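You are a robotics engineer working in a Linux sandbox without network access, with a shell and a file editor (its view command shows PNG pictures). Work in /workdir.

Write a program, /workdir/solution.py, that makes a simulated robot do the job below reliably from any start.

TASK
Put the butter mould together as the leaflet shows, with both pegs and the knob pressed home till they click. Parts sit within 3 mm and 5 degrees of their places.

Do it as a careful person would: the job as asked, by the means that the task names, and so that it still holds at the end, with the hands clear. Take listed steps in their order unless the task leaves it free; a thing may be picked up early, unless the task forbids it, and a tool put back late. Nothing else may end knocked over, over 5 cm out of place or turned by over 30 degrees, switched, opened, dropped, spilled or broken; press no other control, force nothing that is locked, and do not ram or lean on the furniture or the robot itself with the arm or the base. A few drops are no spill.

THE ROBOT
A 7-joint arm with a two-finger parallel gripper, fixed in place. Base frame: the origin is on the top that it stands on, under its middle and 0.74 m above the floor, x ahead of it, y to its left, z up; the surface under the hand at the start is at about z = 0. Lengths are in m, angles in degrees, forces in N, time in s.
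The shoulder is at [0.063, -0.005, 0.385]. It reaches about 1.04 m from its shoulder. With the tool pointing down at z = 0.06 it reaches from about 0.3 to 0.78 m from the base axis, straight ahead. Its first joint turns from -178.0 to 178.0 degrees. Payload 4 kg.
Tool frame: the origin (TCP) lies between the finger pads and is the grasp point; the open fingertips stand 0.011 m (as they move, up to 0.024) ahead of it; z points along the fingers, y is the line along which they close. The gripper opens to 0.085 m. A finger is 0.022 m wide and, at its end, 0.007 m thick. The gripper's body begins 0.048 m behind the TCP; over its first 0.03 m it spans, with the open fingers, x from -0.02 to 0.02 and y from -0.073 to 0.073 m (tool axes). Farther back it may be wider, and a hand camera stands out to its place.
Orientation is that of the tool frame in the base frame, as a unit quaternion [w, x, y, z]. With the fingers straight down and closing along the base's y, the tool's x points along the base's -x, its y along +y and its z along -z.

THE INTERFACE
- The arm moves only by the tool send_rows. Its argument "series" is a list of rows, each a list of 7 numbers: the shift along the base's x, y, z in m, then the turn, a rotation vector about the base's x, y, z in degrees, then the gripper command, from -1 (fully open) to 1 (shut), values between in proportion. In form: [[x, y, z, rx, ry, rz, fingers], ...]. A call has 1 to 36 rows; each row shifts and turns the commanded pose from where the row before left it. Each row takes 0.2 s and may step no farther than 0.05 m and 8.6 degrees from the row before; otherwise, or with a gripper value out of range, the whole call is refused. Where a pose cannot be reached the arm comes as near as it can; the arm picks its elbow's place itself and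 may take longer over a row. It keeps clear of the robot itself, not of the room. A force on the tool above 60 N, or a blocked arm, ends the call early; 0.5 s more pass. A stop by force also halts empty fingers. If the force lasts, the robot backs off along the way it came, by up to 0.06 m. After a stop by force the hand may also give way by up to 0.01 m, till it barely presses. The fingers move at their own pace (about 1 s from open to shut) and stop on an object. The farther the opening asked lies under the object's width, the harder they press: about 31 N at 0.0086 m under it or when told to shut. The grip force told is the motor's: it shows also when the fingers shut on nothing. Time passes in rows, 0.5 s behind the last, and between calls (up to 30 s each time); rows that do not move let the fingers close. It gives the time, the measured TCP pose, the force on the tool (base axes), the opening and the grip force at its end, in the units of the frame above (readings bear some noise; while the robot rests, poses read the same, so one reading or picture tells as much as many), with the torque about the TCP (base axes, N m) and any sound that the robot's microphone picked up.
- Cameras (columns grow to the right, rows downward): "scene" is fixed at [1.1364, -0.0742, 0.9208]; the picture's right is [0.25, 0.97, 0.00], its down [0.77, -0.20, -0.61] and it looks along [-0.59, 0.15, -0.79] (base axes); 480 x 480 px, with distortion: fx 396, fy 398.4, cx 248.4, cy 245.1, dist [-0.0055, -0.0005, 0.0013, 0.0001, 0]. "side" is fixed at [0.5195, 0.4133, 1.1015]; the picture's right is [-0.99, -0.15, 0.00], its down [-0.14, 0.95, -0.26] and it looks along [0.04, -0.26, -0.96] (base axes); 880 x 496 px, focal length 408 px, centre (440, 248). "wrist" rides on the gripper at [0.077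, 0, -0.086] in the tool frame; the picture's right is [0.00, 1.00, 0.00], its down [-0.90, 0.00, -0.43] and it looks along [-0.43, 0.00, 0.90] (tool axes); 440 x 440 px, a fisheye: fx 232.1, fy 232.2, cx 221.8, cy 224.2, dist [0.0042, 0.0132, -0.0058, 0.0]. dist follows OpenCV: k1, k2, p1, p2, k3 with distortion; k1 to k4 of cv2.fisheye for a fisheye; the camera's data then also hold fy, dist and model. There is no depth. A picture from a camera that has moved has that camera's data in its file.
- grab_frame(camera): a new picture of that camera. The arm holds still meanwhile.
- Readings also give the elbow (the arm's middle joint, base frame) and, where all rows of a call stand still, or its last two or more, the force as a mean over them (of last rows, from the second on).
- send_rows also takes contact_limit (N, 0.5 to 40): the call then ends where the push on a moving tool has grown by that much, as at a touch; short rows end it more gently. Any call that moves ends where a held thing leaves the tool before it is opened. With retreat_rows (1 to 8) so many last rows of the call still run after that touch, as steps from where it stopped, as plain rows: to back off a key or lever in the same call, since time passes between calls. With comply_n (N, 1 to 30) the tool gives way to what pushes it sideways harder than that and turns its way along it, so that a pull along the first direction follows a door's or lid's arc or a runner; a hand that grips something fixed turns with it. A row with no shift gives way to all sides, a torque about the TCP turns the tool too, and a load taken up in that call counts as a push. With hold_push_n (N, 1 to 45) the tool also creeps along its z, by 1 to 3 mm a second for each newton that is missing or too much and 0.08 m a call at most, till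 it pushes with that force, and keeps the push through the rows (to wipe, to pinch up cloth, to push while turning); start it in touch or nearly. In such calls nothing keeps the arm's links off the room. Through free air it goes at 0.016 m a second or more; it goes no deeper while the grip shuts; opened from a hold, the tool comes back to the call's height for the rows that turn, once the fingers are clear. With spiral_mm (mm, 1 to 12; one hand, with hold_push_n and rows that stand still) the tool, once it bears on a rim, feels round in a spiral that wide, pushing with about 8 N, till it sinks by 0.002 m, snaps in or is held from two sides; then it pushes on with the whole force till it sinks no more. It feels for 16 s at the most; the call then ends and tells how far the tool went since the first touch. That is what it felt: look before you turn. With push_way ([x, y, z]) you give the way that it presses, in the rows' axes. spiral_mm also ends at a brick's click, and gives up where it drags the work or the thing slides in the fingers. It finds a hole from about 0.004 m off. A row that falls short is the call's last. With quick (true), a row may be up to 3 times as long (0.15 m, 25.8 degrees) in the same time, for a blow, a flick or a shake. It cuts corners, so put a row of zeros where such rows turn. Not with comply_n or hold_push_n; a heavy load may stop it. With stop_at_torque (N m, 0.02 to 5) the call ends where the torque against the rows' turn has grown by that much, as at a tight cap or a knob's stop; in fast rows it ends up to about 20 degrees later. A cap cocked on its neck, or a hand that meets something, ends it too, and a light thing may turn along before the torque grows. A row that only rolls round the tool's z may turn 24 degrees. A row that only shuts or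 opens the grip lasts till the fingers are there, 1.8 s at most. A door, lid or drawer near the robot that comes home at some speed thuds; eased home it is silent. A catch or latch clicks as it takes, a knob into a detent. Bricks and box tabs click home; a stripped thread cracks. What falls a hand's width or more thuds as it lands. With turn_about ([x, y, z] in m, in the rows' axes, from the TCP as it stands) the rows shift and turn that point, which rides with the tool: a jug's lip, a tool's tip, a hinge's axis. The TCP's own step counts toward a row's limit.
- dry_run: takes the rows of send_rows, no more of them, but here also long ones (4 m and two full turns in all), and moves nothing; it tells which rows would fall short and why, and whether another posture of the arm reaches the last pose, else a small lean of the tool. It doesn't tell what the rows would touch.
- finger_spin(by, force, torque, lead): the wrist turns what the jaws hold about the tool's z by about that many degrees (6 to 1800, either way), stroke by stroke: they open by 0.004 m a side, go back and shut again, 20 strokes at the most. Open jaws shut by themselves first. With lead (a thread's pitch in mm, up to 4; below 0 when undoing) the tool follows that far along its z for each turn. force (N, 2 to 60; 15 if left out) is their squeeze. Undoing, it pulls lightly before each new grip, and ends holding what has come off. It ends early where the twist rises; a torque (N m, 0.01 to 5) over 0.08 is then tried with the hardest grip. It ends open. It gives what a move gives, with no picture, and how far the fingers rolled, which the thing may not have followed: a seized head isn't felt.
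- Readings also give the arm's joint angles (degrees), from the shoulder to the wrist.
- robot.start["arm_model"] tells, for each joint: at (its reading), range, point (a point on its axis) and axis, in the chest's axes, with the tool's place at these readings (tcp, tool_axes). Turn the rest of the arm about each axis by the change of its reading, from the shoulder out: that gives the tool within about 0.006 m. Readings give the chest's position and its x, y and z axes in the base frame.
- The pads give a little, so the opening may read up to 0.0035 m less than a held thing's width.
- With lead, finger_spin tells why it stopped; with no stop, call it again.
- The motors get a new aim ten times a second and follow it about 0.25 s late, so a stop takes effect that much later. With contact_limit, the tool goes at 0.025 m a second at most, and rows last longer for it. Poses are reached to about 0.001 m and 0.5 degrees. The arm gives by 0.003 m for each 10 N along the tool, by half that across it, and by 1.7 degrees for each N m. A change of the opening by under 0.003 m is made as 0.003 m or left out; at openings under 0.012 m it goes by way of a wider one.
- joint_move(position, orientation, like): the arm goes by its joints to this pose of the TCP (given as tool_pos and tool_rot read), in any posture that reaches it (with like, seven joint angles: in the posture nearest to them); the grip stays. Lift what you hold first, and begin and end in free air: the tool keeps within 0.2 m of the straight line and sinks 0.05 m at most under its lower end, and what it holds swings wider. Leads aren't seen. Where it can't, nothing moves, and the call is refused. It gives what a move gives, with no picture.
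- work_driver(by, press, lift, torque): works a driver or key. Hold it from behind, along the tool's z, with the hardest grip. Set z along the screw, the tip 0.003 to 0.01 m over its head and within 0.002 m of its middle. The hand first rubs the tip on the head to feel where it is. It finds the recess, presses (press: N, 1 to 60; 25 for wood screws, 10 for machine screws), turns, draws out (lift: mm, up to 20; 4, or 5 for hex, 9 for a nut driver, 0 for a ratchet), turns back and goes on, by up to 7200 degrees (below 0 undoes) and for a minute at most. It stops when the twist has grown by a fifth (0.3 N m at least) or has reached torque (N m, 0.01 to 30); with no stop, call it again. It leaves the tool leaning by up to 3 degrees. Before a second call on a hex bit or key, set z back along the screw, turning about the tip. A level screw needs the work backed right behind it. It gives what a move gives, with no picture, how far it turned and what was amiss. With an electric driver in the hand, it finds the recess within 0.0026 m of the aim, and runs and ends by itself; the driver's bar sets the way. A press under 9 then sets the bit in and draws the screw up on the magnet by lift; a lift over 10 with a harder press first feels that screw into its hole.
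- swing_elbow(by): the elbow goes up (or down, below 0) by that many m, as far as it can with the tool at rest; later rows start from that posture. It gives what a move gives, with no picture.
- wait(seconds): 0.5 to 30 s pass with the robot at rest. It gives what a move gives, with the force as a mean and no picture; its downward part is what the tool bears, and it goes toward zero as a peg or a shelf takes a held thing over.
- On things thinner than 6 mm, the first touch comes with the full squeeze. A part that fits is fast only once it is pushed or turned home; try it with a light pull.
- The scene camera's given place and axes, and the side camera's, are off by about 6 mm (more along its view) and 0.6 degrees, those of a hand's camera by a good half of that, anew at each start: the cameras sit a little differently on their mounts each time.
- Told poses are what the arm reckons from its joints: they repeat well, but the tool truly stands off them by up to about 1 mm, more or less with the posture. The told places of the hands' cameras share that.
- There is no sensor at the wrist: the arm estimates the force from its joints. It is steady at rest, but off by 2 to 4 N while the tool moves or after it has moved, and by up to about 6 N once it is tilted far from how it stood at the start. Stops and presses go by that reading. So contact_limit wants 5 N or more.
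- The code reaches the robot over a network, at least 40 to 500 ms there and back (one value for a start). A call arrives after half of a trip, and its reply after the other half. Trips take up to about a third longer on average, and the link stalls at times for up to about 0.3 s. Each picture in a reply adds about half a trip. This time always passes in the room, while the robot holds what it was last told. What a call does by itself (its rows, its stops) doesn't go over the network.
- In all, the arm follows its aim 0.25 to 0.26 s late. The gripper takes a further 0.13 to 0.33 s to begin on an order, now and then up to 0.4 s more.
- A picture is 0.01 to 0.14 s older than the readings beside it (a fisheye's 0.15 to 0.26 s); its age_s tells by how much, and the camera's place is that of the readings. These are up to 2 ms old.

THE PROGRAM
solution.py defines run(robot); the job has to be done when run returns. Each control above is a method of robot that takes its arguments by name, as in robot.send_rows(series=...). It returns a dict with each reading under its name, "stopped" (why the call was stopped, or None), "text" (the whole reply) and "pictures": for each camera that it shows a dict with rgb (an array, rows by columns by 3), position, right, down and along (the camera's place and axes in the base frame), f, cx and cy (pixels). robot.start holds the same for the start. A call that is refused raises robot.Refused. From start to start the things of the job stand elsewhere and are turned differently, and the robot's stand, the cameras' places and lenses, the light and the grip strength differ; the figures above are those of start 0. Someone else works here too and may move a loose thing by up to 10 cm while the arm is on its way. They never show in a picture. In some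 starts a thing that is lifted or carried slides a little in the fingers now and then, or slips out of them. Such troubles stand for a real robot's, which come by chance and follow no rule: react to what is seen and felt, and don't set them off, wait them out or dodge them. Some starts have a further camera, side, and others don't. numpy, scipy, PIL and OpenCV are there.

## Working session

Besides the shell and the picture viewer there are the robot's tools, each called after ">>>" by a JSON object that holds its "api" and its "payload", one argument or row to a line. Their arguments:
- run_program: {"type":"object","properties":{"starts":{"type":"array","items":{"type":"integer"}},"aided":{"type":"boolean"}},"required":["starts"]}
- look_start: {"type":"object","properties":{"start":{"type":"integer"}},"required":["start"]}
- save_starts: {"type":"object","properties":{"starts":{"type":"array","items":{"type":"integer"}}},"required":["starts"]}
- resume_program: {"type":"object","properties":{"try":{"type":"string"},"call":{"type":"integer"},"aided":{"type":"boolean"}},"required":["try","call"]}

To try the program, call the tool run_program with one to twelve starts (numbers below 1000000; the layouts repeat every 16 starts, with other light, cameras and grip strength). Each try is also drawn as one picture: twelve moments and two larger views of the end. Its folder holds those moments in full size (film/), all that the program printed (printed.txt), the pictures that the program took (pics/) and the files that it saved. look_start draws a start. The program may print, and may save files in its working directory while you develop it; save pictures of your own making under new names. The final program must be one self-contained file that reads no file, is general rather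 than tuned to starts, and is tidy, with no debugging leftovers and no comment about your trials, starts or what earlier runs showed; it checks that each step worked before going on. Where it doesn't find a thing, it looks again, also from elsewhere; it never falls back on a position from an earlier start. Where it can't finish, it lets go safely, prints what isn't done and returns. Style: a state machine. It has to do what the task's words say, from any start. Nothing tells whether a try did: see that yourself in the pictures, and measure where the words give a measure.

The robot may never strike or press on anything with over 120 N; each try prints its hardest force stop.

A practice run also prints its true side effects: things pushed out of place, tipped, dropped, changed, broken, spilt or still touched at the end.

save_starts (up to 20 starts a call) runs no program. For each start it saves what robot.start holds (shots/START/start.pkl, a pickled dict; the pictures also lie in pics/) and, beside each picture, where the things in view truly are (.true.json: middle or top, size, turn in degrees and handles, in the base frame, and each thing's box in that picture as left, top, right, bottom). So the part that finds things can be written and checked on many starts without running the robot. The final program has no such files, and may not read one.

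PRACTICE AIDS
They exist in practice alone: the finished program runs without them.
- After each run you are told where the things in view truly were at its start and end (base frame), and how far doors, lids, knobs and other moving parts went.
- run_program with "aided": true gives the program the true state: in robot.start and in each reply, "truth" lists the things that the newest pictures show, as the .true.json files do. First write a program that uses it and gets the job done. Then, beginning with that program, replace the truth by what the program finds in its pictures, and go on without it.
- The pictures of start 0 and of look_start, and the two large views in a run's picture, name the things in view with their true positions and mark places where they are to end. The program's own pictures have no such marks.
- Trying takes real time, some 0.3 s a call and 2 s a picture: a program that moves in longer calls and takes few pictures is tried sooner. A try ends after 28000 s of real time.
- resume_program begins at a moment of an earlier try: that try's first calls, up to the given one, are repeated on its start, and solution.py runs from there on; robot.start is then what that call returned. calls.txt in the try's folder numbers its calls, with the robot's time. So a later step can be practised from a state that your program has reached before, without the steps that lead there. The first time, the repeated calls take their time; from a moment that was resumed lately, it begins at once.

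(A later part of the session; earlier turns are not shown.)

```bash
cd /workdir && cat src/30_vision.py src/32_relief.py
```

```text
# ---------------------------------------------------------------- pictures

def soft(x, width):
    return 1 / (1 + np.exp(np.clip(-x / width, -30, 30)))


def axes_of(picture):
    return Rotation.from_matrix(np.c_[picture["right"], picture["down"], picture["along"]]).as_matrix()


class Camera:
    """The hand's camera: its told place in the tool frame, how it sits off that, and the table's colour in it."""

    def __init__(self, picture, tool):
        self.nominal = inv(tool) @ pose(axes_of(picture), picture["position"])
        self.mount = np.eye(4)
        self.margin = 12
        self.table = None

    def learn_colour(self, views):
        rgb = np.concatenate([view.image[30:230:3, 80:360:3].reshape(-1, 3) for view in views])
        chroma = np.log((rgb[:, [0, 2]] + 6) / (rgb[:, [1]] + 6))
        counts, *edges = np.histogram2d(*chroma.T, bins=60, range=[(-0.9, -0.15), (-0.6, 0.3)], weights=rgb[:, 1])
        peak = np.unravel_index(ndimage.gaussian_filter(counts, 2).argmax(), counts.shape)
        near = np.linalg.norm(chroma - [edge[k] for edge, k in zip(edges, peak)], axis=1) < 0.1
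        self.table = np.median(rgb[near], axis=0)


class View:
    """One picture of the hand's fisheye camera."""

    def __init__(self, picture, camera, tcp, opening):
        self.camera, self.tool = camera, pose(axes_of(picture) @ camera.nominal[:3, :3].T, tcp)
        self.focal = np.array([picture["f"], picture.get("fy", picture["f"])], float)
        self.centre = np.array([picture["cx"], picture["cy"]], float)
        self.dist = np.asarray(picture["dist"], float)
        self.image, self.lined = cv2.GaussianBlur(np.asarray(picture["rgb"], np.float32), (0, 0), 0.6), False
        fingers = self.silhouette(hand(round(opening / MM))[0].pieces, self.tool, camera.margin)
        rows, columns = np.indices(fingers.shape)
        self.clear = np.pad(~fingers[4:-4, 4:-4], 4)
        self.clear &= np.hypot(columns - self.centre[0], rows - self.centre[1]) < 0.53 * fingers.shape[1]

    @property
    def T(self):
        return self.tool @ self.camera.nominal @ self.camera.mount

    @property
    def eye(self):
        return self.T[:3, 3]

    @property
    def down(self):
        """How far down lies from the fingers' way, in degrees about the line along which they close."""
        return heading((-self.tool[2, 2], -self.tool[2, 0]))

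    def from_hand(self):
        """The same view with the tool frame in place of the base frame."""
        view = copy.copy(self)
        view.tool = np.eye(4)
        return view

    def lens(self, a):
        d, a2 = self.dist, a * a
        return a * (1 + a2 * (d[0] + a2 * (d[1] + a2 * (d[2] + a2 * d[3]))))

    def project(self, P):
        x, y, z = np.moveaxis(apply(inv(self.T), P), -1, 0)
        r = np.maximum(np.hypot(x, y), 1e-12)
        s = self.lens(np.minimum(np.arctan2(r, z), 1.6)) / r
        return np.stack([x * s, y * s], -1) * self.focal + self.centre

    def rays(self, q):
        m, angles = (q - self.centre) / self.focal, np.linspace(0, 1.5, 200)
        a = np.interp(np.linalg.norm(m, axis=1), self.lens(angles), angles)
        return np.c_[unit(m) * np.sin(a)[:, None], np.cos(a)] @ self.T[:3, :3].T

    def sees(self, q):
        column, row = np.moveaxis(np.clip(np.rint(q), 0, np.array(self.clear.shape[::-1]) - 1).astype(int), -1, 0)
        return self.clear[row, column]

    def silhouette(self, pieces, T, grown=0):
        mask = np.zeros(self.image.shape[:2], np.uint8)
        for piece in pieces:
            q = np.rint(self.project(apply(T, piece.outline)) * 8).astype(np.int32)
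            cv2.fillConvexPoly(mask, cv2.convexHull(q), 1, shift=3)
        return grow(mask, grown)

    def parted(self):
        """The same view without its thin bright lines, and with nothing but them."""
        plain, lines = copy.copy(self), copy.copy(self)
        plain.image = cv2.morphologyEx(self.image, cv2.MORPH_OPEN, cv2.getStructuringElement(cv2.MORPH_ELLIPSE, (9, 9)))
        lines.image, lines.lined = self.image - plain.image, True
        return plain, lines

    def slopes(self):
        """The squared slope at each pixel, as a vector of twice its angle and as a number."""
        level = np.sqrt(self.image + 10)
        across, down = cv2.Sobel(level, -1, 1, 0) / 8, cv2.Sobel(level, -1, 0, 1) / 8
        return np.dstack([(across ** 2 - down ** 2).sum(2), (2 * across * down).sum(2)]), (across ** 2 + down ** 2).sum(2)

    def grain(self):
        """The direction of the edge at each pixel, as a vector of twice its angle that is short where there is none."""
        return self.slopes[0] / (self.slopes[1][..., None] + 0.2 ** 2)

    def edges(self):
        """The places and normals of the picture's edge points, and a map that numbers the nearest at each half pixel."""
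        doubled = cv2.GaussianBlur(self.slopes[0], (0, 0), 0.6)
        strength = np.linalg.norm(doubled, axis=2) ** 0.5
        strong = (strength > 0.13) & self.clear
        a = np.arctan2(*doubled[strong].T[::-1]) / 2
        q, normal = np.argwhere(strong)[:, ::-1], np.c_[np.cos(a), np.sin(a)]
        before, here, after = (sample(strength, q + k * normal) for k in (-1, 0, 1))
        q = q + (0.5 * (before - after) / np.minimum(before - 2 * here + after, -1e-6))[:, None] * normal
        q, normal = (array[(here >= before) & (here > after)] for array in (q, normal))
        number = np.full(2 * np.array(strong.shape), -1)
        number[tuple(np.rint(2 * q).astype(int).T[::-1])] = np.arange(len(q))
        return q, normal, number[tuple(ndimage.distance_transform_edt(number < 0, None, False, True))]

    def colours(self):
        """How well each pixel suits each material."""
        level = np.log((cv2.GaussianBlur(self.image, (0, 0), 0.6) + 6) / (self.camera.table + 6)).astype(np.float32)
        red, blue = level[..., 0] - level[..., 1], level[..., 2] - level[..., 1]
        glare = soft(self.image[..., 0] - min(238, 1.72 * self.camera.table[0]), 4)
        table = soft(0.15 - red, 0.025) * soft(blue + 0.15, 0.03) * (1 - glare)
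        warm = soft(red - blue - 0.42 + 0.07 * glare + 0.1 * soft(-0.2 - level[..., 1], 0.05), 0.03)
        dark = soft(blue + 0.45 * red - 0.13, 0.03) * (1 - glare)
        yellow = soft(-blue - 0.62 * red, 0.03)
        grey = (1 - table) * (1 - warm)
        cream = glare * (0.5 + 0.5 * soft(0.03 - blue, 0.02))
        return dict(table=table, wood=warm, beech=np.maximum(warm * (1 - 0.5 * dark), cream),
                    carved=np.maximum(warm * (0.6 + 0.4 * dark), cream), walnut=warm * (0.1 + 0.9 * dark),
                    brass=np.maximum(warm * (0.3 * (1 - dark) + 0.7 * yellow), 0.9 * glare),
                    white=grey * np.maximum(soft(level[..., 0] - 0.45, 0.05), glare) + 0.4 * warm,
                    slate=grey * (1 - 0.3 * glare) + 0.6 * warm)


def grow(mask, by):
    disc = cv2.getStructuringElement(cv2.MORPH_ELLIPSE, (2 * by + 1, 2 * by + 1))
    return cv2.dilate(mask.astype(np.uint8), disc) > 0


def sample(image, q):
    q = np.asarray(q, np.float32)
    flat = q.reshape(-1, 2)
    rows = np.resize(flat, (-(-max(len(flat), 1) // 1024), 1024, 2))
    out = cv2.remap(image, rows, None, cv2.INTER_LINEAR, borderMode=cv2.BORDER_REPLICATE)
    return out.reshape((-1,) + image.shape[2:])[:len(flat)].reshape(q.shape[:-1] + image.shape[2:])


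# ---------------------------------------------------------------- fitting shapes to edges

def visible_contour(view, shape, T, others):
    """The shape's contour at pose T, less what is hidden and what runs too close together to tell apart."""
    local, tangent = shape.contour(apply(inv(T), view.eye))
    P = apply(T, local)
    q = view.project(P)
    keep = view.sees(q)
    for other in others:
        back = inv(other.T)
        keep[keep] = ~other.kind.shape.hides(apply(back, P[keep]), apply(back, view.eye), 0.3 * MM)
    local, P, q, tangent = local[keep], P[keep], q[keep], tangent[keep]
    along = view.project(P + tangent @ T[:3, :3].T * 0.2 * MM) - q
    keep = np.linalg.norm(along, axis=1) > 0.3 * view.focal[0] * 0.2 * MM / np.linalg.norm(P - view.eye, axis=1)
    normal = unit(along)[:, ::-1] * (1, -1)
    if len(q) > 1:
        i, j = cKDTree(q).query_pairs(5.0, output_type="ndarray").T
        gap = np.abs(((q[j] - q[i]) * normal[i]).sum(1))
        crowded = (np.abs((normal[i] * normal[j]).sum(1)) > 0.95) & (gap > 0.9) & (gap < 2.8)
        top = np.where(P[i, 2] > P[j, 2] + 3 * MM, i, np.where(P[j, 2] > P[i, 2] + 3 * MM, j, -1))
        keep[i[crowded & (top != i)]] = keep[j[crowded & (top != j)]] = False
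    return local[keep], normal[keep]


def find_edges(view, q, normal, reach):
    """For each point, the offset (px) along its normal of the likeliest edge, and that edge's strength."""
    s = np.arange(-reach - 1.5, reach + 1.51, 0.5)
    side = normal[:, ::-1] * (1, -1)
    line = q[:, None] + s[None, :, None] * normal[:, None]
    colour = sum(sample(view.image, line + k * side[:, None]) for k in (-1.4, 0, 1.4)) / 3
    level = (colour[:, 2:] + colour[:, :-2]).mean(2) / 2
    slope = np.linalg.norm(colour[:, 2:] - colour[:, :-2], axis=2) / np.sqrt(level + 25) * 11
    s, slope = s[1:-1], 0.35 * level if view.lined else slope
    peak = (slope[:, 1:-1] >= slope[:, :-2]) & (slope[:, 1:-1] > slope[:, 2:])
    merit = np.where(peak, np.sqrt(slope[:, 1:-1]) * np.exp(-0.5 * (s[1:-1] / (0.8 * reach)) ** 2), 0)
    k = merit.argmax(1) + 1
    rows = np.arange(len(q))
    a, b, c = slope[rows, k - 1], slope[rows, k], slope[rows, k + 1]
    offset = s[k] + 0.25 * np.clip((a - c) / np.minimum(a - 2 * b + c, -1e-6), -1, 1)
    return offset, np.where(merit.max(1) > 0, b, 0)


def edge_terms(view, contour, T, reach):
    """Per contour point: its place, how its picture moves along the normal with it, the edge's offset, a weight."""
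    P, normal = apply(T, contour[0]), contour[1]
    q = view.project(P)
    offset, strength = find_edges(view, q, normal, reach)
    grad = np.stack([((view.project(P + 1e-5 * e) - q) * normal).sum(1) / 1e-5 for e in np.eye(3)], 1)
    return P, grad, offset, np.clip((strength - 4) / 12, 0, 1) / (1 + (offset / (0.3 * reach)) ** 2) ** 2


def jacobian(frame, P, grad):
    R = frame[:3, :3]
    return np.c_[grad @ R, np.cross(P - frame[:3, 3], grad) @ R]


def spread(*mm_and_degrees):
    return np.r_[np.array(mm_and_degrees[:3]) * MM, np.radians(mm_and_degrees[3:])]


def fit(shape, T, views, others, frame, sigma, reaches):
    """Moves the shape from T till its contour lies on the edges; `sigma` is how far it may be off in `frame`.

    Gives the pose, and the share of the contour that has found an edge, the worst direction counting half.
    """
    start, d = inv(frame) @ T, np.zeros(6)
    pairs = [pair for view in views
             for pair in (zip(view.parted(), (shape, shape.inlay)) if shape.inlay else [(view, shape)])]
    for k, reach in enumerate(reaches):
        if k % 3 == 0:
            contours = [(view, visible_contour(view, drawn, T, others)) for view, drawn in pairs]
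        terms = [edge_terms(view, contour, T, reach) for view, contour in contours if len(contour[0])]
        if sum(len(term[0]) for term in terms) < 8:
            return T, 0.0
        P, grad, offset, weight = map(np.concatenate, zip(*terms))
        J = jacobian(moved(frame, frame[:3, :3] @ d[:3]), P, grad)
        d = d + np.linalg.solve(J.T @ (J * weight[:, None]) + np.diag(sigma ** -2.0),
                                J.T @ (weight * offset) - d / sigma ** 2)
        T = frame @ step_pose(d) @ start
    J = jacobian(frame_at(P.mean(0)), P, grad)[:, :2]
    every = J.T @ J + np.eye(2)
    weakest = linalg.eigvalsh(J.T @ (J * weight[:, None]), every)[0]
    return T, float(weight.mean() + weakest) / 2


class Likeness:
    """How a held part looks from the hand. It keeps to the same pixels for as long as it doesn't slide."""

    def __init__(self, view, kind, seat):
        self.down, view = view.down, view.from_hand()
        inside = view.silhouette(kind.shape.pieces, seat, 1) & view.clear
        strength = np.linalg.norm(view.grain, axis=2) * inside
        best = np.argsort(-strength, axis=None)[:min(inside.sum() // 2, 2400) + 1:2]
        self.pixels = np.c_[np.unravel_index(best, inside.shape)][:, ::-1]
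        self.grain = view.grain.reshape(-1, 2)[best]
        self.points = apply(seat, kind.shape.contour(apply(inv(seat), view.eye))[0])
        self.nearest = cKDTree(view.project(self.points)).query(self.pixels)[1]

    def slide(self, view, pads):
        """The move (tool frame) by which the part has plainly slid between the pads, or None."""
        downward = np.linspace(self.down, view.down, 1 + int(abs(self.down - view.down) / 20 + 0.7))
        ways = [(way, 0.0) for way in downward] + [(view.down + off, 0.02) for off in (-90, -35, 35, 90, 180)]
        swings = (0, 3, -3, 6, -6, 10, -10, 15, -15, 21, -21, 28, -28)
        moves, odds = [], []
        for (way, toll), mm, degrees in itertools.product(ways, np.arange(0, 16, 0.5), swings):
            if toll * mm < 0.13:
                moves.append(frame_at(pads + mm * MM * turn(Y, way)[:, 2]) @ spin(Y, degrees) @ frame_at(-pads))
                odds.append(0 if mm < 0.7 and not degrees else 0.07 + (0.003 + toll) * mm + 0.04 * abs(degrees) ** 0.4)
        view, moves = view.from_hand(), np.array(moves)
        flow = view.project(np.einsum("mij,pj->mpi", moves[:, :3, :3], self.points) + moves[:, None, :3, 3])
        flow -= view.project(self.points)
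        grain = sample(view.grain * view.clear[..., None], self.pixels + flow[:, self.nearest])
        best = np.argmax((grain * self.grain).sum((1, 2)) * (1 - np.array(odds)))
        return moves[best] if odds[best] else None


def calibrate(camera, shape, T, views, height=0.1):
    """Fits the camera's seat on its mount together with the pose of a thing that stands within `height` mm of z = 0."""
    sigma = np.r_[spread(30, 30, height, 0.05, 0.05, 7), spread(2, 2, 2, 0.2, 0.2, 0.2)]
    level = pose(turn(Z, heading(T[:3, 0])), np.r_[T[:2, 3], 0])
    for reach in (10, 10, 8, 8, 6, 6, 4, 4, 3, 3, 2.5, 2.5):
        H = np.diag(sigma ** -2.0)
        g = -H @ np.r_[pose_step(inv(level) @ T), pose_step(camera.mount)]
        for view in views:
            contour = visible_contour(view, shape, T, [])
            if len(contour[0]):
                P, grad, offset, weight = edge_terms(view, contour, T, reach)
                J = np.c_[jacobian(T, P, grad), -jacobian(view.T, P, grad)]
                H, g = H + J.T @ (J * weight[:, None]), g + J.T @ (weight * offset)
        d = np.linalg.solve(H, g)
        T, camera.mount = T @ step_pose(d[:6]), camera.mount @ step_pose(d[6:])
    camera.margin = 5
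    return T


# ---------------------------------------------------------------- finding things

def unexplained(view, kind, others):
    """The view's map of the kind's colour, toned down where other things account for it."""
    colour = view.colours[kind.colour].copy()
    for other in others:
        if other.kind.holds or other.kind.colour == "wood" and not kind.round or other.kind.colour == kind.colour:
            mask = view.silhouette(other.kind.shape.pieces, other.T, 1)
            colour[mask] = np.minimum(colour[mask], 0.3 if kind.colour != "slate" else 0.5)
    return colour


def colour_match(kind, T, views, others):
    """How much more of the kind's colour lies inside its outline than just round it."""
    inside, outside = [np.zeros(0)], [np.full(5, 0.5)]
    for view in views:
        if view.sees(view.project(apply(T, kind.middle))):
            body = view.silhouette(kind.dyed, T)
            colour = unexplained(view, kind, others)
            inside.append(colour[~grow(~body, 1) & view.clear])
            outside.append(colour[grow(body, 4) & ~grow(body, 1) & view.clear])
    inside, outside = np.concatenate(inside), np.concatenate(outside)
    return float(inside.mean() - outside.mean()) if len(inside) > 10 else 0.0


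@functools.lru_cache(maxsize=None)
def probes(kind, rest):
    """Points in a resting thing, most just under its top, and points in the air round it, with weights."""
    T, step = kind.rests[rest], max(2 * MM, kind.radius / 22)
    corners = apply(T, kind.corners)
    x, y = [np.arange(-n, n + 1) * step for n in np.ceil((np.abs(corners[:, :2]).max(0) + 10 * MM) / step + 1)]
    z = np.arange(corners[:, 2].max() - 2 * MM, 0, -max(2 * MM, step / 2))
    P = np.stack(np.meshgrid(x, y, z, indexing="ij"), -1).reshape(-1, len(z), 3)
    depth = np.min([piece.distance(apply(inv(T), P)) for piece in kind.dyed], axis=0)
    depth = np.maximum(depth, -0.5 * MM)
    top = (depth < depth.min(1, keepdims=True) + 0.2 * MM).argmax(1)
    P, depth = P[np.arange(len(P)), top], depth.min(1)
    inner, outer = P[depth < 0], P[(depth > 2 * MM) & (depth < 3 * MM + max(4 * MM, step))]
    inner, outer = [Q[np.random.default_rng(0).permutation(len(Q))[:100]] for Q in (inner, outer)]
    if kind.holds:
        inner = np.r_[inner, apply(T, kind.flesh[:len(inner) // 2])]
    return np.r_[inner, outer], np.r_[np.full(len(inner), 1 / len(inner)), np.full(len(outer), -1 / len(outer))]


class Chart:
    """The colours that a set of views agree on, over a patch of the table and the air above it."""

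    def __init__(self, views, low, high, cell=3 * MM):
        self.views, self.cell, self.storeys = views, cell, {}
        self.grid = np.stack(np.meshgrid(*[np.arange(a, b, cell) for a, b in zip(low, high)], indexing="ij"), -1)

    def layer(self, images, storey):
        """The agreement of the images, one for each view, at the height of a storey."""
        if storey not in self.storeys:
            P = np.dstack([self.grid, np.full(self.grid.shape[:2], storey * 2 * self.cell)])
            pixels = [view.project(P).astype(np.float32) for view in self.views]
            weights = np.array([view.sees(q) * np.clip(unit(view.eye - P)[..., 2] - 0.5, 0, 1) ** 2
                                for view, q in zip(self.views, pixels)], np.float32)
            self.storeys[storey] = list(zip(pixels, weights / (weights.sum(0) + 1e-4)))
        return sum(weight * cv2.remap(np.sqrt(image), q, None, cv2.INTER_LINEAR)
                   for image, (q, weight) in zip(images, self.storeys[storey])) ** 2

    def propose(self, kind, rest, level, images, allowed, count):
        """The poses at which the images best fill the kind's outline."""
        points, weight = probes(kind, rest)
        storeys, storey = np.unique(np.rint((points[:, 2] + level) / (2 * self.cell)).astype(int), return_inverse=True)
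        volume = np.array([self.layer(images, k) for k in storeys])
        filled = ndimage.uniform_filter(volume[np.bincount(storey[weight > 0]).argmax()], 1 + 2 * int(kind.round) * 3)
        allowed = allowed & (filled > (0.1 if kind.round else 0.25))
        if kind.radius > 42 * self.cell:
            allowed[::2], allowed[:, ::2] = False, False
        cells = np.flatnonzero(allowed)
        upright = kind.round and abs(kind.rests[rest][2, 2]) > 0.99
        period = 180 if any(abs((kind.rests[rest] @ F @ inv(kind.rests[rest]))[0, 0] + 1) < 1e-3 and
                            (kind.rests[rest] @ F @ inv(kind.rests[rest]))[2, 2] > 0.99 for F in kind.flips) else 360
        yaws = [0] if upright else np.arange(0, period, np.clip(round(0.3 / kind.radius), 4, 15))
        found = []
        for yaw in yaws:
            i, j = np.rint(points @ turn(Z, yaw)[:2].T / self.cell).astype(int).T
            score = volume.take(cells[:, None] + (storey * allowed.shape[0] + i) * allowed.shape[1] + j, mode="clip") @ weight
            best = np.argsort(-score)[:150]
            found += [(score[k], *self.grid.reshape(-1, 2)[cells[k]], yaw) for k in best if score[k] > 0.15]
        found, chosen = np.array(sorted(found, reverse=True)).reshape(-1, 4), []
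        while len(found) and len(chosen) < count:
            score, x, y, yaw = found[0]
            chosen.append((score, shift(x, y, level) @ spin(Z, yaw) @ kind.rests[rest]))
            found = found[(np.hypot(found[:, 1] - x, found[:, 2] - y) > max(8 * MM, 0.3 * kind.radius))
                          | (np.abs(wrap(found[:, 3] - yaw, period)) > 35)]
        return chosen
# ---------------------------------------------------------------- seeing in depth

def agreement(view, q, normal, P, other):
    """How well the other view shows each of the view's edge points at each of its possible places P, and if it sees them."""
    middle = P[:, P.shape[1] // 2]

    def carried(step):
        ray = view.rays(q + step)
        return other.project(view.eye + ray * (middle[:, 2:] - view.eye[2]) / ray[:, 2:]) - other.project(middle)

    along, across = unit(carried(normal[:, ::-1] * (1, -1))), carried(normal)
    theirs, facing, nearest = other.edges
    u = other.project(P)
    k = nearest[tuple(np.clip(np.rint(2 * u), 0, np.array(nearest.shape[::-1]) - 1).astype(int).T[::-1])].T
    off = u - theirs[k]
    gap = np.abs((off * facing[k]).sum(2)) + np.maximum(np.linalg.norm(off, axis=2) - 1.2, 0)
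    like = np.exp(-0.5 * (gap / 0.8) ** 2 - 0.5 * ((facing[k] * along[:, None]).sum(2) / 0.3) ** 2)
    i, j = np.nonzero(like > 0.03)
    sides = []
    for side in (-2.2, 2.2):
        ratio = np.log((sample(other.image, u[i, j] + side * across[i]) + 12) / (sample(view.image, q + side * normal)[i] + 12))
        sides.append(np.exp(-0.5 * (ratio.mean(1) / 0.2) ** 2 - 1.5 * ratio.var(1) / 0.08 ** 2))
    like[i, j] *= 0.25 + 0.5 * np.maximum(*sides) + 0.25 * np.minimum(*sides)
    return like * other.sees(u), other.sees(u)


def triangulate(view, views, p, reach, gaps):
    """The points in space, within reach of p, at which the view's edges meet those of the other views."""
    q, normal = (array[::2] for array in view.edges[:2])
    ray = view.rays(q)
    near = (np.linalg.norm(np.cross(ray, p - view.eye), axis=1) < reach) & (ray[:, 2] < -0.4)
    q, normal, ray = q[near], normal[near], ray[near]
    drops = 1 / np.linspace(1 / (view.eye[2] + 4 * MM), 1 / max(view.eye[2] - 0.17, 0.1), 140)
    P = view.eye - ray[:, None] * (drops / ray[:, 2:])[..., None]
    votes, voters = np.sum([agreement(view, q, normal, P, other) for other in views if other is not view], axis=0)
    score = votes / np.maximum(voters, max(len(views) - 2, 2))
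    peak = (score == ndimage.maximum_filter1d(score, 9, axis=1)) & (score > 0.2)
    merit = np.zeros(score.shape)
    if peak.any():
        gap = gaps(P[peak])
        merit[peak] = score[peak] + 0.2 * (np.abs(gap) < 2.5 * MM) - (gap < -2.5 * MM)
    second, best = np.sort(merit, axis=1)[:, -2:].T
    return P[np.arange(len(P)), merit.argmax(1)][best > np.maximum(0.45, second + 0.1)]


class Relief:
    """The points of a scene that several views agree on; `strange` ones lie on nothing that is known."""

    def __init__(self, views, p, reach, gaps):
        clouds = [triangulate(view, views, p, reach, gaps) for view in views]
        self.sights = [(view.eye, cloud[::2]) for view, cloud in zip(views, clouds)]
        points = np.concatenate(clouds + [p[None]])
        points = points[gaps(points) > 2.5 * MM]
        company = cKDTree(points).query_ball_point(points, 3 * MM, return_length=True)
        self.strange = thinned(points[company > 3], 2.5 * MM)

    def match(self, kind, T):
        """The share of the strange points round about that the thing explains, less that of what it would have hidden."""
        back = inv(T)
        local = apply(back, self.strange)
        explained = (np.abs(kind.shape.distance(local)) < 2 * MM).sum()
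        about = (np.linalg.norm(local - kind.middle, axis=1) < 1.3 * kind.radius + 0.01).sum()
        against = sum(kind.shape.hides(apply(back, cloud), apply(back, eye), 1.5 * MM).sum() for eye, cloud in self.sights) / 3
        return float((explained - against) / (about + against + kind.radius / (2.5 * MM)))

    def close_in(self, kind, up, random, tries=120):
        """Lays the edges that the thing shows from `up` on the strange points, from many random beginnings.

        Gives the poses, each with the number of points that it has caught.
        """
        shapes = [kind.shape] + [kind.shape.inlay] * bool(kind.shape.inlay)
        edges = np.concatenate([shape.contour(kind.middle + 0.25 * up)[0] for shape in shapes])
        tree, cloud = cKDTree(edges), self.strange
        near = np.linalg.norm(cloud - cloud[random.integers(len(cloud), size=tries), None], axis=2) < 1.5 * kind.radius
        chosen = np.argsort(random.random(near.shape) - near, axis=1)[:, :80]
        P, used = cloud[chosen], np.take_along_axis(near, chosen, 1)
        R = np.array([turn(Z, yaw) for yaw in np.linspace(0, 360, tries, endpoint=False)]) @ aligning(up, Z)
        anchors = edges.mean(0) + random.random((tries, 1)) ** 2 * (random.choice(edges, tries) - edges.mean(0))
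        at = (P * used[..., None]).sum(1) / used.sum(1)[:, None] - np.einsum("nij,nj->ni", R, anchors)
        for width in np.geomspace(0.3 * kind.radius, 1.5 * MM, 30):
            distance, nearest = tree.query((P - at[:, None]) @ R)
            weight = used / (1 + (distance / width) ** 2) ** 2
            share = weight[..., None] / weight.sum(1)[:, None, None]
            mine, theirs = (share * edges[nearest]).sum(1), (share * P).sum(1)
            U, _, V = np.linalg.svd((share * (P - theirs[:, None])).transpose(0, 2, 1) @ (edges[nearest] - mine[:, None]))
            U[:, :, 2] *= np.linalg.det(U @ V)[:, None]
            R = U @ V
            at = theirs - np.einsum("nij,nj->ni", R, mine)
        return list(zip(weight.sum(1) / used.sum(1) * near.sum(1), map(pose, R, at)))

    def propose(self, kind, count):
        """The poses, all unlike, at which the thing best explains the strange points."""
        if len(self.strange) < 6:
            return []
        ups = [unit(up) for up in itertools.product((1, 0, -1), repeat=3) if 0 < np.abs(up).sum() < 3]
        random, found = np.random.default_rng(0), []
        for up in ups:
            for _, T in sorted(self.close_in(kind, up, random), key=lambda entry: -entry[0])[:16]:
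                found.append((self.match(kind, T), T))
        poses = []
        for _, T in sorted(found, key=lambda entry: -entry[0]):
            if len(poses) < count and all(np.any(np.array(kind.apart(T, other)) > (5 * MM, 8)) for other in poses):
                poses.append(T)
        return poses
```

```bash
cd /workdir && cat src/35_world.py src/40_arm.py
```

```text
# ---------------------------------------------------------------- what is where

def best_views(views, p, count):
    """The views that see the point best: from near and from above."""
    ray = [view.eye - p for view in views]
    merit = [r[2] / np.linalg.norm(r) ** 2 * view.sees(view.project(p)) for view, r in zip(views, ray)]
    return [views[k] for k in np.argsort(merit)[::-1][:count] if merit[k] > 0.35 * max(merit)]


def canonical(kind, T):
    """The same pose of a round thing, turned about its axis till its x points as far down as it can."""
    if not kind.round:
        return T
    return T @ spin(Z, heading(-T[2, :2]) if abs(T[2, 2]) < 0.999 else -heading(T[:3, 0]))


LEVELS = (0.0, 8 * MM, 16 * MM)
NEARBY = (7, 6, 5, 4, 3, 3)
LIKELY, SURE = 0.8, 1.05


class World:
    """The table and the things on it."""

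    LOW, HIGH = np.array([-0.2, -0.8]), np.array([1.05, 0.85])

    def __init__(self):
        self.mould, self.leaflet = Thing(BASE), Thing(LEAFLET)
        self.boards = [Thing(BOARD), Thing(RACK)]
        kinds = [YOKE, LONG_SIDE, LONG_SIDE, SHORT_END, SHORT_END, PLUNGER, BLOCK, KNOB, COLLAR, PEG, PEG]
        self.loose = [Thing(kind) for kind in kinds]
        self.stand = Thing(STAND, np.eye(4))
        self.edges, self.rim = None, np.zeros((0, 2))

    def things(self, *but):
        every = [self.leaflet, self.mould, *self.boards, *self.loose]
        return [thing for thing in every if thing.T is not None and thing not in but]

    def near(self, p, reach, *but):
        return [thing for thing in self.things(*but) if np.linalg.norm(thing.middle - p) < reach + thing.kind.radius]

    def gaps(self, P, *but, reach=0.04):
        """Each point's distance, up to `reach`, from the table and the things on it."""
        flat = P.reshape(-1, 3)
        gap = np.minimum(flat[:, 2], reach)
        low, high = flat.min(0), flat.max(0)
        for thing in self.things(*but) + [self.stand]:
            berth = 0.02 if thing is self.leaflet else 0.0
            corners = apply(thing.T, thing.kind.corners)
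            if (corners.min(0) < high + reach + berth).all() and (corners.max(0) > low - reach - berth).all():
                local = apply(inv(thing.T), flat)
                near = np.flatnonzero((np.abs(local - thing.kind.middle) < thing.kind.half + reach + berth).all(1))
                gap[near] = np.minimum(gap[near], thing.kind.shape.distance(local[near]) - berth)
        return gap.reshape(P.shape[:-1])

    def learn_table(self, chart):
        green = chart.layer([view.colours["table"] for view in chart.views], 0) > 0.7
        green = ndimage.binary_opening(green, iterations=2)
        labels, _ = ndimage.label(green)
        sizes = np.bincount(labels[green])
        self.widen_table(chart.grid[green & (sizes > 0.05 * sizes.max())[labels]])

    def widen_table(self, points):
        hull = ConvexHull(np.r_[self.rim, points[:, :2]])
        self.edges, self.rim = hull.equations, hull.points[hull.vertices]

    def screen(self, view):
        """Takes the leaflet's drawings out of a view, and tones down the floor beyond the table."""
        if self.leaflet.T is not None:
            view.clear &= ~view.silhouette(LEAFLET.shape.pieces, self.leaflet.T, 4)
        t = np.linspace(0, 1, 25)[:, None]
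        rim = np.concatenate([a + t * (b - a) for a, b in zip(self.rim, np.roll(self.rim, -1, axis=0))])
        top = np.zeros(view.clear.shape, np.uint8)
        cv2.fillPoly(top, [np.rint(view.project(np.c_[rim, np.zeros(len(rim))])).astype(np.int32)], 1)
        beyond = ndimage.distance_transform_edt(top == 0) * view.eye[2] / view.focal[0]
        for name in ("walnut", "carved"):
            view.colours[name] *= np.interp(beyond, (7 * MM, 16 * MM), (1, 0.3)).astype(np.float32)
        return view

    def chart(self, views, p=None, reach=0.0):
        """A chart of the whole table, or of a patch round p."""
        low, high = self.rim.min(0) - 0.1, self.rim.max(0) + 0.1
        if p is not None:
            low, high = p[:2] - reach, p[:2] + reach
        return Chart(views, low, high)

    def inland(self, P):
        """How far the points lie inside the table's edge."""
        return -(P[..., :2] @ self.edges[:, :2].T + self.edges[:, 2]).max(-1)

    def room(self, spots, *but):
        """How far the spots lie from the ground that things take up, tall ones with a berth, and from the table's edge."""
        room = self.inland(spots) - 0.02
        for thing in self.things(*but) + [self.stand]:
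            edges = ConvexHull(apply(thing.T, thing.kind.corners)[:, :2]).equations
            berth = 0.04 * (thing in (self.leaflet, self.stand))
            room = np.minimum(room, (spots @ edges[:, :2].T + edges[:, 2]).max(1) - berth)
        return room

    def clashes(self, kind, T, others):
        for other in others:
            if bool(other.kind.holds) == bool(kind.holds) or "slate" not in (kind.colour, other.kind.colour):
                theirs = kind.shape.distance(apply(inv(T) @ other.T, other.kind.flesh))
                if np.mean(other.distance(apply(T, kind.flesh)) < 0) > 0.2 or np.mean(theirs < 0) > 0.2:
                    return True
        return False

    def stands(self, kind, T, others):
        """Whether something bears a thing at this pose."""
        P = apply(T, kind.skin)
        lowest = P[:, 2].min()
        borne = lowest < 22 * MM or any(other.distance(P).min() < 7 * MM for other in others)
        return lowest > -7 * MM and borne

    def judge(self, kind, T, views, reaches, leeway=1.0, but=(), relief=None):
        """Fits a thing of this kind from T; gives how well it then explains the pictures, and the pose."""
        middle = apply(T, kind.middle)
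        others = self.near(middle, kind.radius + 0.08, *but)
        views = views if relief else best_views(views, middle, 3)
        lean = 0.1 if not kind.holds else 8 if kind.round else 3 if relief else 0.06 / kind.radius
        sigma = leeway * spread(3, 3, 1.5 if kind.holds else 0.1, lean, lean, 4)
        hiding = [other for other in others if other.kind.colour != "slate" or not kind.round or abs(T[2, 2]) > 0.9]
        T, support = fit(kind.shape, T, views, hiding, frame_at(middle), sigma, reaches)
        if not support or self.clashes(kind, T, others) or not self.stands(kind, T, others):
            return 0.0, T
        colour = colour_match(kind, T, views, others)
        return support + (relief.match(kind, T) + 0.5 * max(colour, 0) if relief else colour), canonical(kind, T)

    def search(self, thing, chart, anyhow=False):
        """The best (score, pose) for the thing all over the chart; `anyhow` allows for its having been dropped."""
        kind = thing.kind
        rests = range(len(kind.rests) if anyhow or kind.round else 1)
        images = [unexplained(view, kind, self.things(thing)) for view in chart.views]
        allowed = self.inland(chart.grid) > (-0.025 if kind.round else 0.012)
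        proposals = [(score, T, 0.1 * rest ** 0.5) for rest, level in itertools.product(rests, LEVELS[:2 if kind.holds else 1])
                     for score, T in chart.propose(kind, rest, level, images, allowed, 8)]
        proposals.sort(key=lambda proposal: proposal[2] - proposal[0])
        reaches = (24, 24, 16, 12, 8, 6) if kind is LEAFLET else NEARBY
        judged = [(*self.judge(kind, T, chart.views, reaches, but=[thing]), odd)
                  for _, T, odd in proposals[:32 if anyhow else 16]]
        return max(judged, key=lambda entry: entry[0] - 0.3 * entry[2], default=(0.0, None))[:2]

    def find(self, thing, chart, anyhow=False):
        score, T = self.search(thing, chart, anyhow)
        if score > (0.7 if thing.kind.holds else 0.6):
            thing.T = T

    def track(self, thing, views, closely=False, anyhow=False):
        """Follows a part from where it was last seen, and looks round about if it is no longer there; gives its score."""
        kind, middle = thing.kind, thing.middle
        score, T = self.judge(kind, thing.T, views, NEARBY, but=[thing])
        for reach, enough in ((0.025, np.inf if closely or kind.round else 1.3), (0.15, SURE)):
            if score < enough:
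                found = self.search(thing, self.chart(views, middle, reach + kind.radius), anyhow)
                if found[0] > score + 0.02:
                    score, T = found
        if score > LIKELY:
            thing.T = self.levelled(kind, T, views, [thing])
        return score

    def recognise(self, thing, views, p, guesses):
        """Finds a part near p, however it lies and whatever it lies on, by what stands out in depth; gives its score."""
        kind = thing.kind
        relief = Relief(views, p, 0.16, lambda P: self.gaps(P, thing, reach=0.01))
        poses = guesses + relief.propose(kind, 24) + [self.search(thing, self.chart(views, p, 0.16 + kind.radius), True)[1]]
        score, T = max((self.judge(kind, T, views, (8, 7, 6, 5, 4, 3, 2.5, 2.5), but=[thing], relief=relief)
                        for T in poses if T is not None), key=lambda found: found[0], default=(0.0, None))
        thing.T = self.levelled(kind, T, views, [thing]) if score > LIKELY else None
        return score

    def suspect(self, kind, chart, tried):
        """The spot, away from those tried, with the most of the kind's colour that nothing accounts for."""
        amount = chart.layer([unexplained(view, kind, self.things()) for view in chart.views], 2)
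        amount = ndimage.gaussian_filter(amount * (self.inland(chart.grid) > 0.005), kind.radius / 3 / chart.cell)
        for p in tried:
            amount[np.linalg.norm(chart.grid - p[:2], axis=2) < 0.08] *= 0.3
        return chart.grid.reshape(-1, 2)[amount.argmax()]

    def levelled(self, kind, T, views, but):
        """Where a thing lies flat on the table or a board, its pose fitted with that in mind."""
        for rest, flip in itertools.product(kind.rests, kind.flips):
            up = T[:3, :3] @ flip[:3, :3] @ rest[2, :3]
            if np.abs(rest[2, :3]).max() > 0.999 and angle(up, Z) < (7 if kind.round else 2.5):
                middle = apply(T, kind.middle)
                flat = frame_at(middle) @ pose(aligning(up, Z)) @ frame_at(-middle) @ T
                lowest = apply(flat, kind.corners)[:, 2].min()
                level = min(LEVELS, key=lambda z: abs(z - lowest))
                if abs(level - lowest) < 3.5 * MM:
                    others = [other for other in self.near(middle, kind.radius + 0.08, *but) if other.kind.holds]
                    return fit(kind.shape, moved(flat, (level - lowest) * Z), views, others, frame_at(middle),
                               spread(2, 2, 0.02, 0.01, 0.01, 2), (3, 3, 2.5, 2.5))[0]
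        return T

    def sight_mould(self, views):
        """Fits the mould to the views, and looks for it in them if it has been moved; tells whether it is seen."""
        mould = self.mould
        shape, others = mould.kind.shape, self.near(mould.middle, 0.2, mould)
        steady, loose = spread(0.3, 0.3, 0.15, 0.02, 0.02, 0.15), spread(3, 3, 0.15, 0.02, 0.02, 1.5)
        level = shift(*mould.T[:2, 3]) @ spin(Z, heading(mould.T[:3, 0]))
        T, support = fit(shape, level, views, others, level, steady, (3, 3, 2.5, 2.5))
        U, better = fit(shape, level, views, others, level, loose, (9, 7, 5, 4, 3, 2.5, 2.5))
        if max(support, better) < 0.33:
            score, found = self.search(mould, self.chart(views, mould.middle, 0.28))
            if score > 0.6:
                level = min((found @ flip for flip in BASE.flips), key=lambda F: angle(F[:3, 0], T[:3, 0]))
                U, better = fit(shape, level, views, others, level, loose, (6, 4, 3, 2.5, 2.5))
        if better > support + 0.04:
            T, support = U, better
        if support > 0.33:
            mould.T = T
        return support > 0.33

    def sight_boards(self, views, p):
        """Fits the boards near p to the views."""
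        for board in self.boards:
            if board.T is not None and board.distance(p) < 0.05:
                others = self.near(board.middle, 0.2, board)
                level = shift(*board.T[:2, 3]) @ spin(Z, heading(board.T[:3, 0]))
                fits = [fit(board.kind.shape, level, views, others, level, spread(mm, mm, 0.1, 0.02, 0.02, mm / 2), reaches)
                        for mm, reaches in ((0.5, (3, 3)), (4, (12, 10, 8, 6, 4, 3, 3)))]
                board.T = fits[int(fits[1][1] > fits[0][1] + 0.03)][0]

    def build_in(self, part, step):
        """Makes a part that sits in its place one with the mould."""
        self.loose.remove(part)
        shape = copy.deepcopy(self.mould.kind.shape).add(step.kind.shape, step.T)
        self.mould.kind = Kind("mould", shape, BASE.colour, flips=[Z], dyed=PLINTH)

    def find_boards(self, chart):
        for board in self.boards:
            if board.T is None:
                self.find(board, chart)
            if board.T is not None:
                self.widen_table(apply(board.T, board.kind.corners))
        board = self.boards[0]
        if board.T is not None:
            def holder_seen(T):
                spot = apply(T, PEG_HOLDER.pieces[0].centre)
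                views = best_views(chart.views, spot, 3)
                return fit(PEG_HOLDER, T, views, [], frame_at(spot), spread(1, 1, 0.3, 0.1, 0.1, 0.5), (4, 3, 3))[1]
            board.T = max((board.T @ spin(Z, yaw) for yaw in (0, 90, 180, 270)), key=holder_seen)
# ---------------------------------------------------------------- the arm

def tool_pose(p, yaw, pitch=0.0):
    """Fingers down, the camera looking toward heading `yaw`; `pitch` swings the fingers that way."""
    return pose(turn(Z, yaw) @ turn(Y, 180 - pitch), p)


class Kinematics:
    """Shoulder-elbow-wrist model of the arm, good enough to choose postures."""

    def __init__(self, start):
        model = start["arm_model"]
        points = np.array(model["point"]) + start["chest position"]
        self.shoulder = np.r_[points[0, :2], points[1, 2]]
        self.upper = np.linalg.norm(points[3] - points[1])
        self.fore = np.linalg.norm(points[5] - points[3])
        self.hand = np.linalg.norm(np.array(model["tcp"]) - model["point"][5])
        self.range = np.array(model["range"], float)

    def forward(self, q):
        upper = turn(Z, q[0]) @ turn(Y, q[1]) @ turn(Z, -q[2])
        fore = upper @ turn(Y, q[3])
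        hand = fore @ turn(Z, -q[4]) @ turn(Y, q[5]) @ turn(Z, 180 - q[6])
        return pose(hand, self.shoulder + self.upper * upper[:, 2] + self.fore * fore[:, 2] + self.hand * hand[:, 2])

    def solve(self, T):
        """Joint angles with the elbow upright and the forearm twisted least; None where the pose is out of reach."""
        line = T[:3, 3] - self.hand * T[:3, 2] - self.shoulder
        span = np.linalg.norm(line)
        bend = (span ** 2 - self.upper ** 2 - self.fore ** 2) / (2 * self.upper * self.fore)
        if abs(bend) >= 1:
            return None
        lift = np.arccos((self.upper ** 2 + span ** 2 - self.fore ** 2) / (2 * self.upper * span))
        q1, q2, q4 = heading(line), np.degrees(np.arccos(line[2] / span) - lift), np.degrees(np.arccos(bend))
        R = (turn(Z, q1) @ turn(Y, q2 + q4)).T @ T[:3, :3]
        q5, q6, q7 = -heading(R[:, 2]), np.degrees(np.arccos(np.clip(R[2, 2], -1, 1))), -heading((R[2, 0], -R[2, 1]))
        if abs(q5) > 90:
            q5, q6, q7 = wrap(q5 + 180), -q6, wrap(q7 + 180)
        return np.array([q1, q2, 0, q4, q5, q6, q7])

    def strain(self, T):
        """How near the joints come to their limits at this tool pose; inf where it is not to be reached."""
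        q = self.solve(T)
        if q is None:
            return np.inf
        room = np.minimum(q - self.range[:, 0], self.range[:, 1] - q)
        slack = np.r_[room - (70, 5, 10, 3, 25, 8, 15), q[3] - 22, 160 - abs(q[6] + q[4] * np.cos(np.radians(q[5])))]
        easy = np.array([15, 15, 15, 6, 40, 15, 25, 25, 25])
        sideways = (q[4] * min(1.0, abs(q[5]) / 12) / 65) ** 4
        return (np.clip(1 - slack / easy, 0, 1) ** 2).sum() + sideways if slack.min() > 0 else np.inf

    def outward(self, radius, azimuth, height):
        """The pose with the fingers down and the last joint at mid-range."""
        return tool_pose(np.r_[self.shoulder[:2] + radius * turn(Z, azimuth)[:2, 0], height], azimuth + 180)


class Arm:
    """Moves the robot and keeps track of the pose that it aims at."""

    def __init__(self, robot):
        self.robot = robot
        self.kinematics = Kinematics(robot.start)
        self.reading, self.datum = robot.start, 0.0
        self.aim = self.measured
        self.grip = -1.0
        self.clicked = False

    @property
    def measured(self):
        w, x, y, z = self.reading["tool_rot"]
        return pose(Rotation.from_quat([x, y, z, w]).as_matrix(), self.reading["tool_pos"] - self.datum * Z)

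    @property
    def width(self):
        return self.reading["gripper_width"]

    @property
    def joints(self):
        return np.array(self.reading["joint angles"], float)

    def set_datum(self, height):
        """Counts heights from this one on."""
        self.datum, self.aim = self.datum + height, moved(self.aim, -height * Z)

    def arrived(self, T):
        distance, degrees = apart(T, self.measured)
        return not self.reading["stopped"] and distance < 3 * MM and degrees < 2.5

    def send(self, series, **options):
        self.reading = self.robot.send_rows(series=[[*map(float, row), self.grip] for row in series], **options)
        self.clicked |= any(sound in self.reading["text"] for sound in ("snap", "click"))

    def follow(self, poses, pace, **options):
        """Runs through the poses, `pace` m to a row at most, and comes to rest; tells whether the last was reached."""
        way = []
        for A, B in zip([self.aim] + poses, poses + poses[-1:]):
            distance, degrees = apart(A, B)
            n = int(max(distance / pace, degrees / 5)) + 1
            way += [between(A, B, k / n) for k in range(1, n + 1)]
        for first in range(0, len(way), 36):
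            series = []
            for T in way[first:first + 36]:
                series.append(np.r_[T[:3, 3] - self.aim[:3, 3], np.degrees(rotvec(T[:3, :3] @ self.aim[:3, :3].T))])
                self.aim = T
            self.send(series, **options)
            if not self.arrived(self.aim):
                self.aim = self.measured
                return False
        self.aim = between(self.aim, self.measured, 0.5)
        return True

    def line(self, T, pace=0.02, **options):
        return self.follow([T], pace, **options)

    def rise(self, by, pace=0.01, **options):
        return self.line(moved(self.aim, by * Z), pace, **options)

    def push_down(self, force, **options):
        self.send([np.zeros(6)] * 4, hold_push_n=force, push_way=[0, 0, -1], **options)
        self.aim = self.measured

    def swing(self, T, like):
        """Goes to T by the joints, into the posture nearest to the one given."""
        x, y, z, w = map(float, Rotation.from_matrix(T[:3, :3]).as_quat())
        try:
            self.reading = self.robot.joint_move(position=(T[:3, 3] + self.datum * Z).tolist(), orientation=[w, x, y, z],
                                                 like=like.tolist())
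        except self.robot.Refused:
            postures = np.linspace(self.joints, like, 8)[1:-1]
            return self.follow([self.kinematics.forward(q) for q in postures] + [T], 0.025)
        there = self.arrived(T)
        self.aim = between(T, self.measured, 0.5 if there else 1.0)
        return there

    def jaws(self, opening):
        self.grip = float(np.clip(1 - 2 * opening / SPAN, -1, 1))
        self.send([np.zeros(6)])
```

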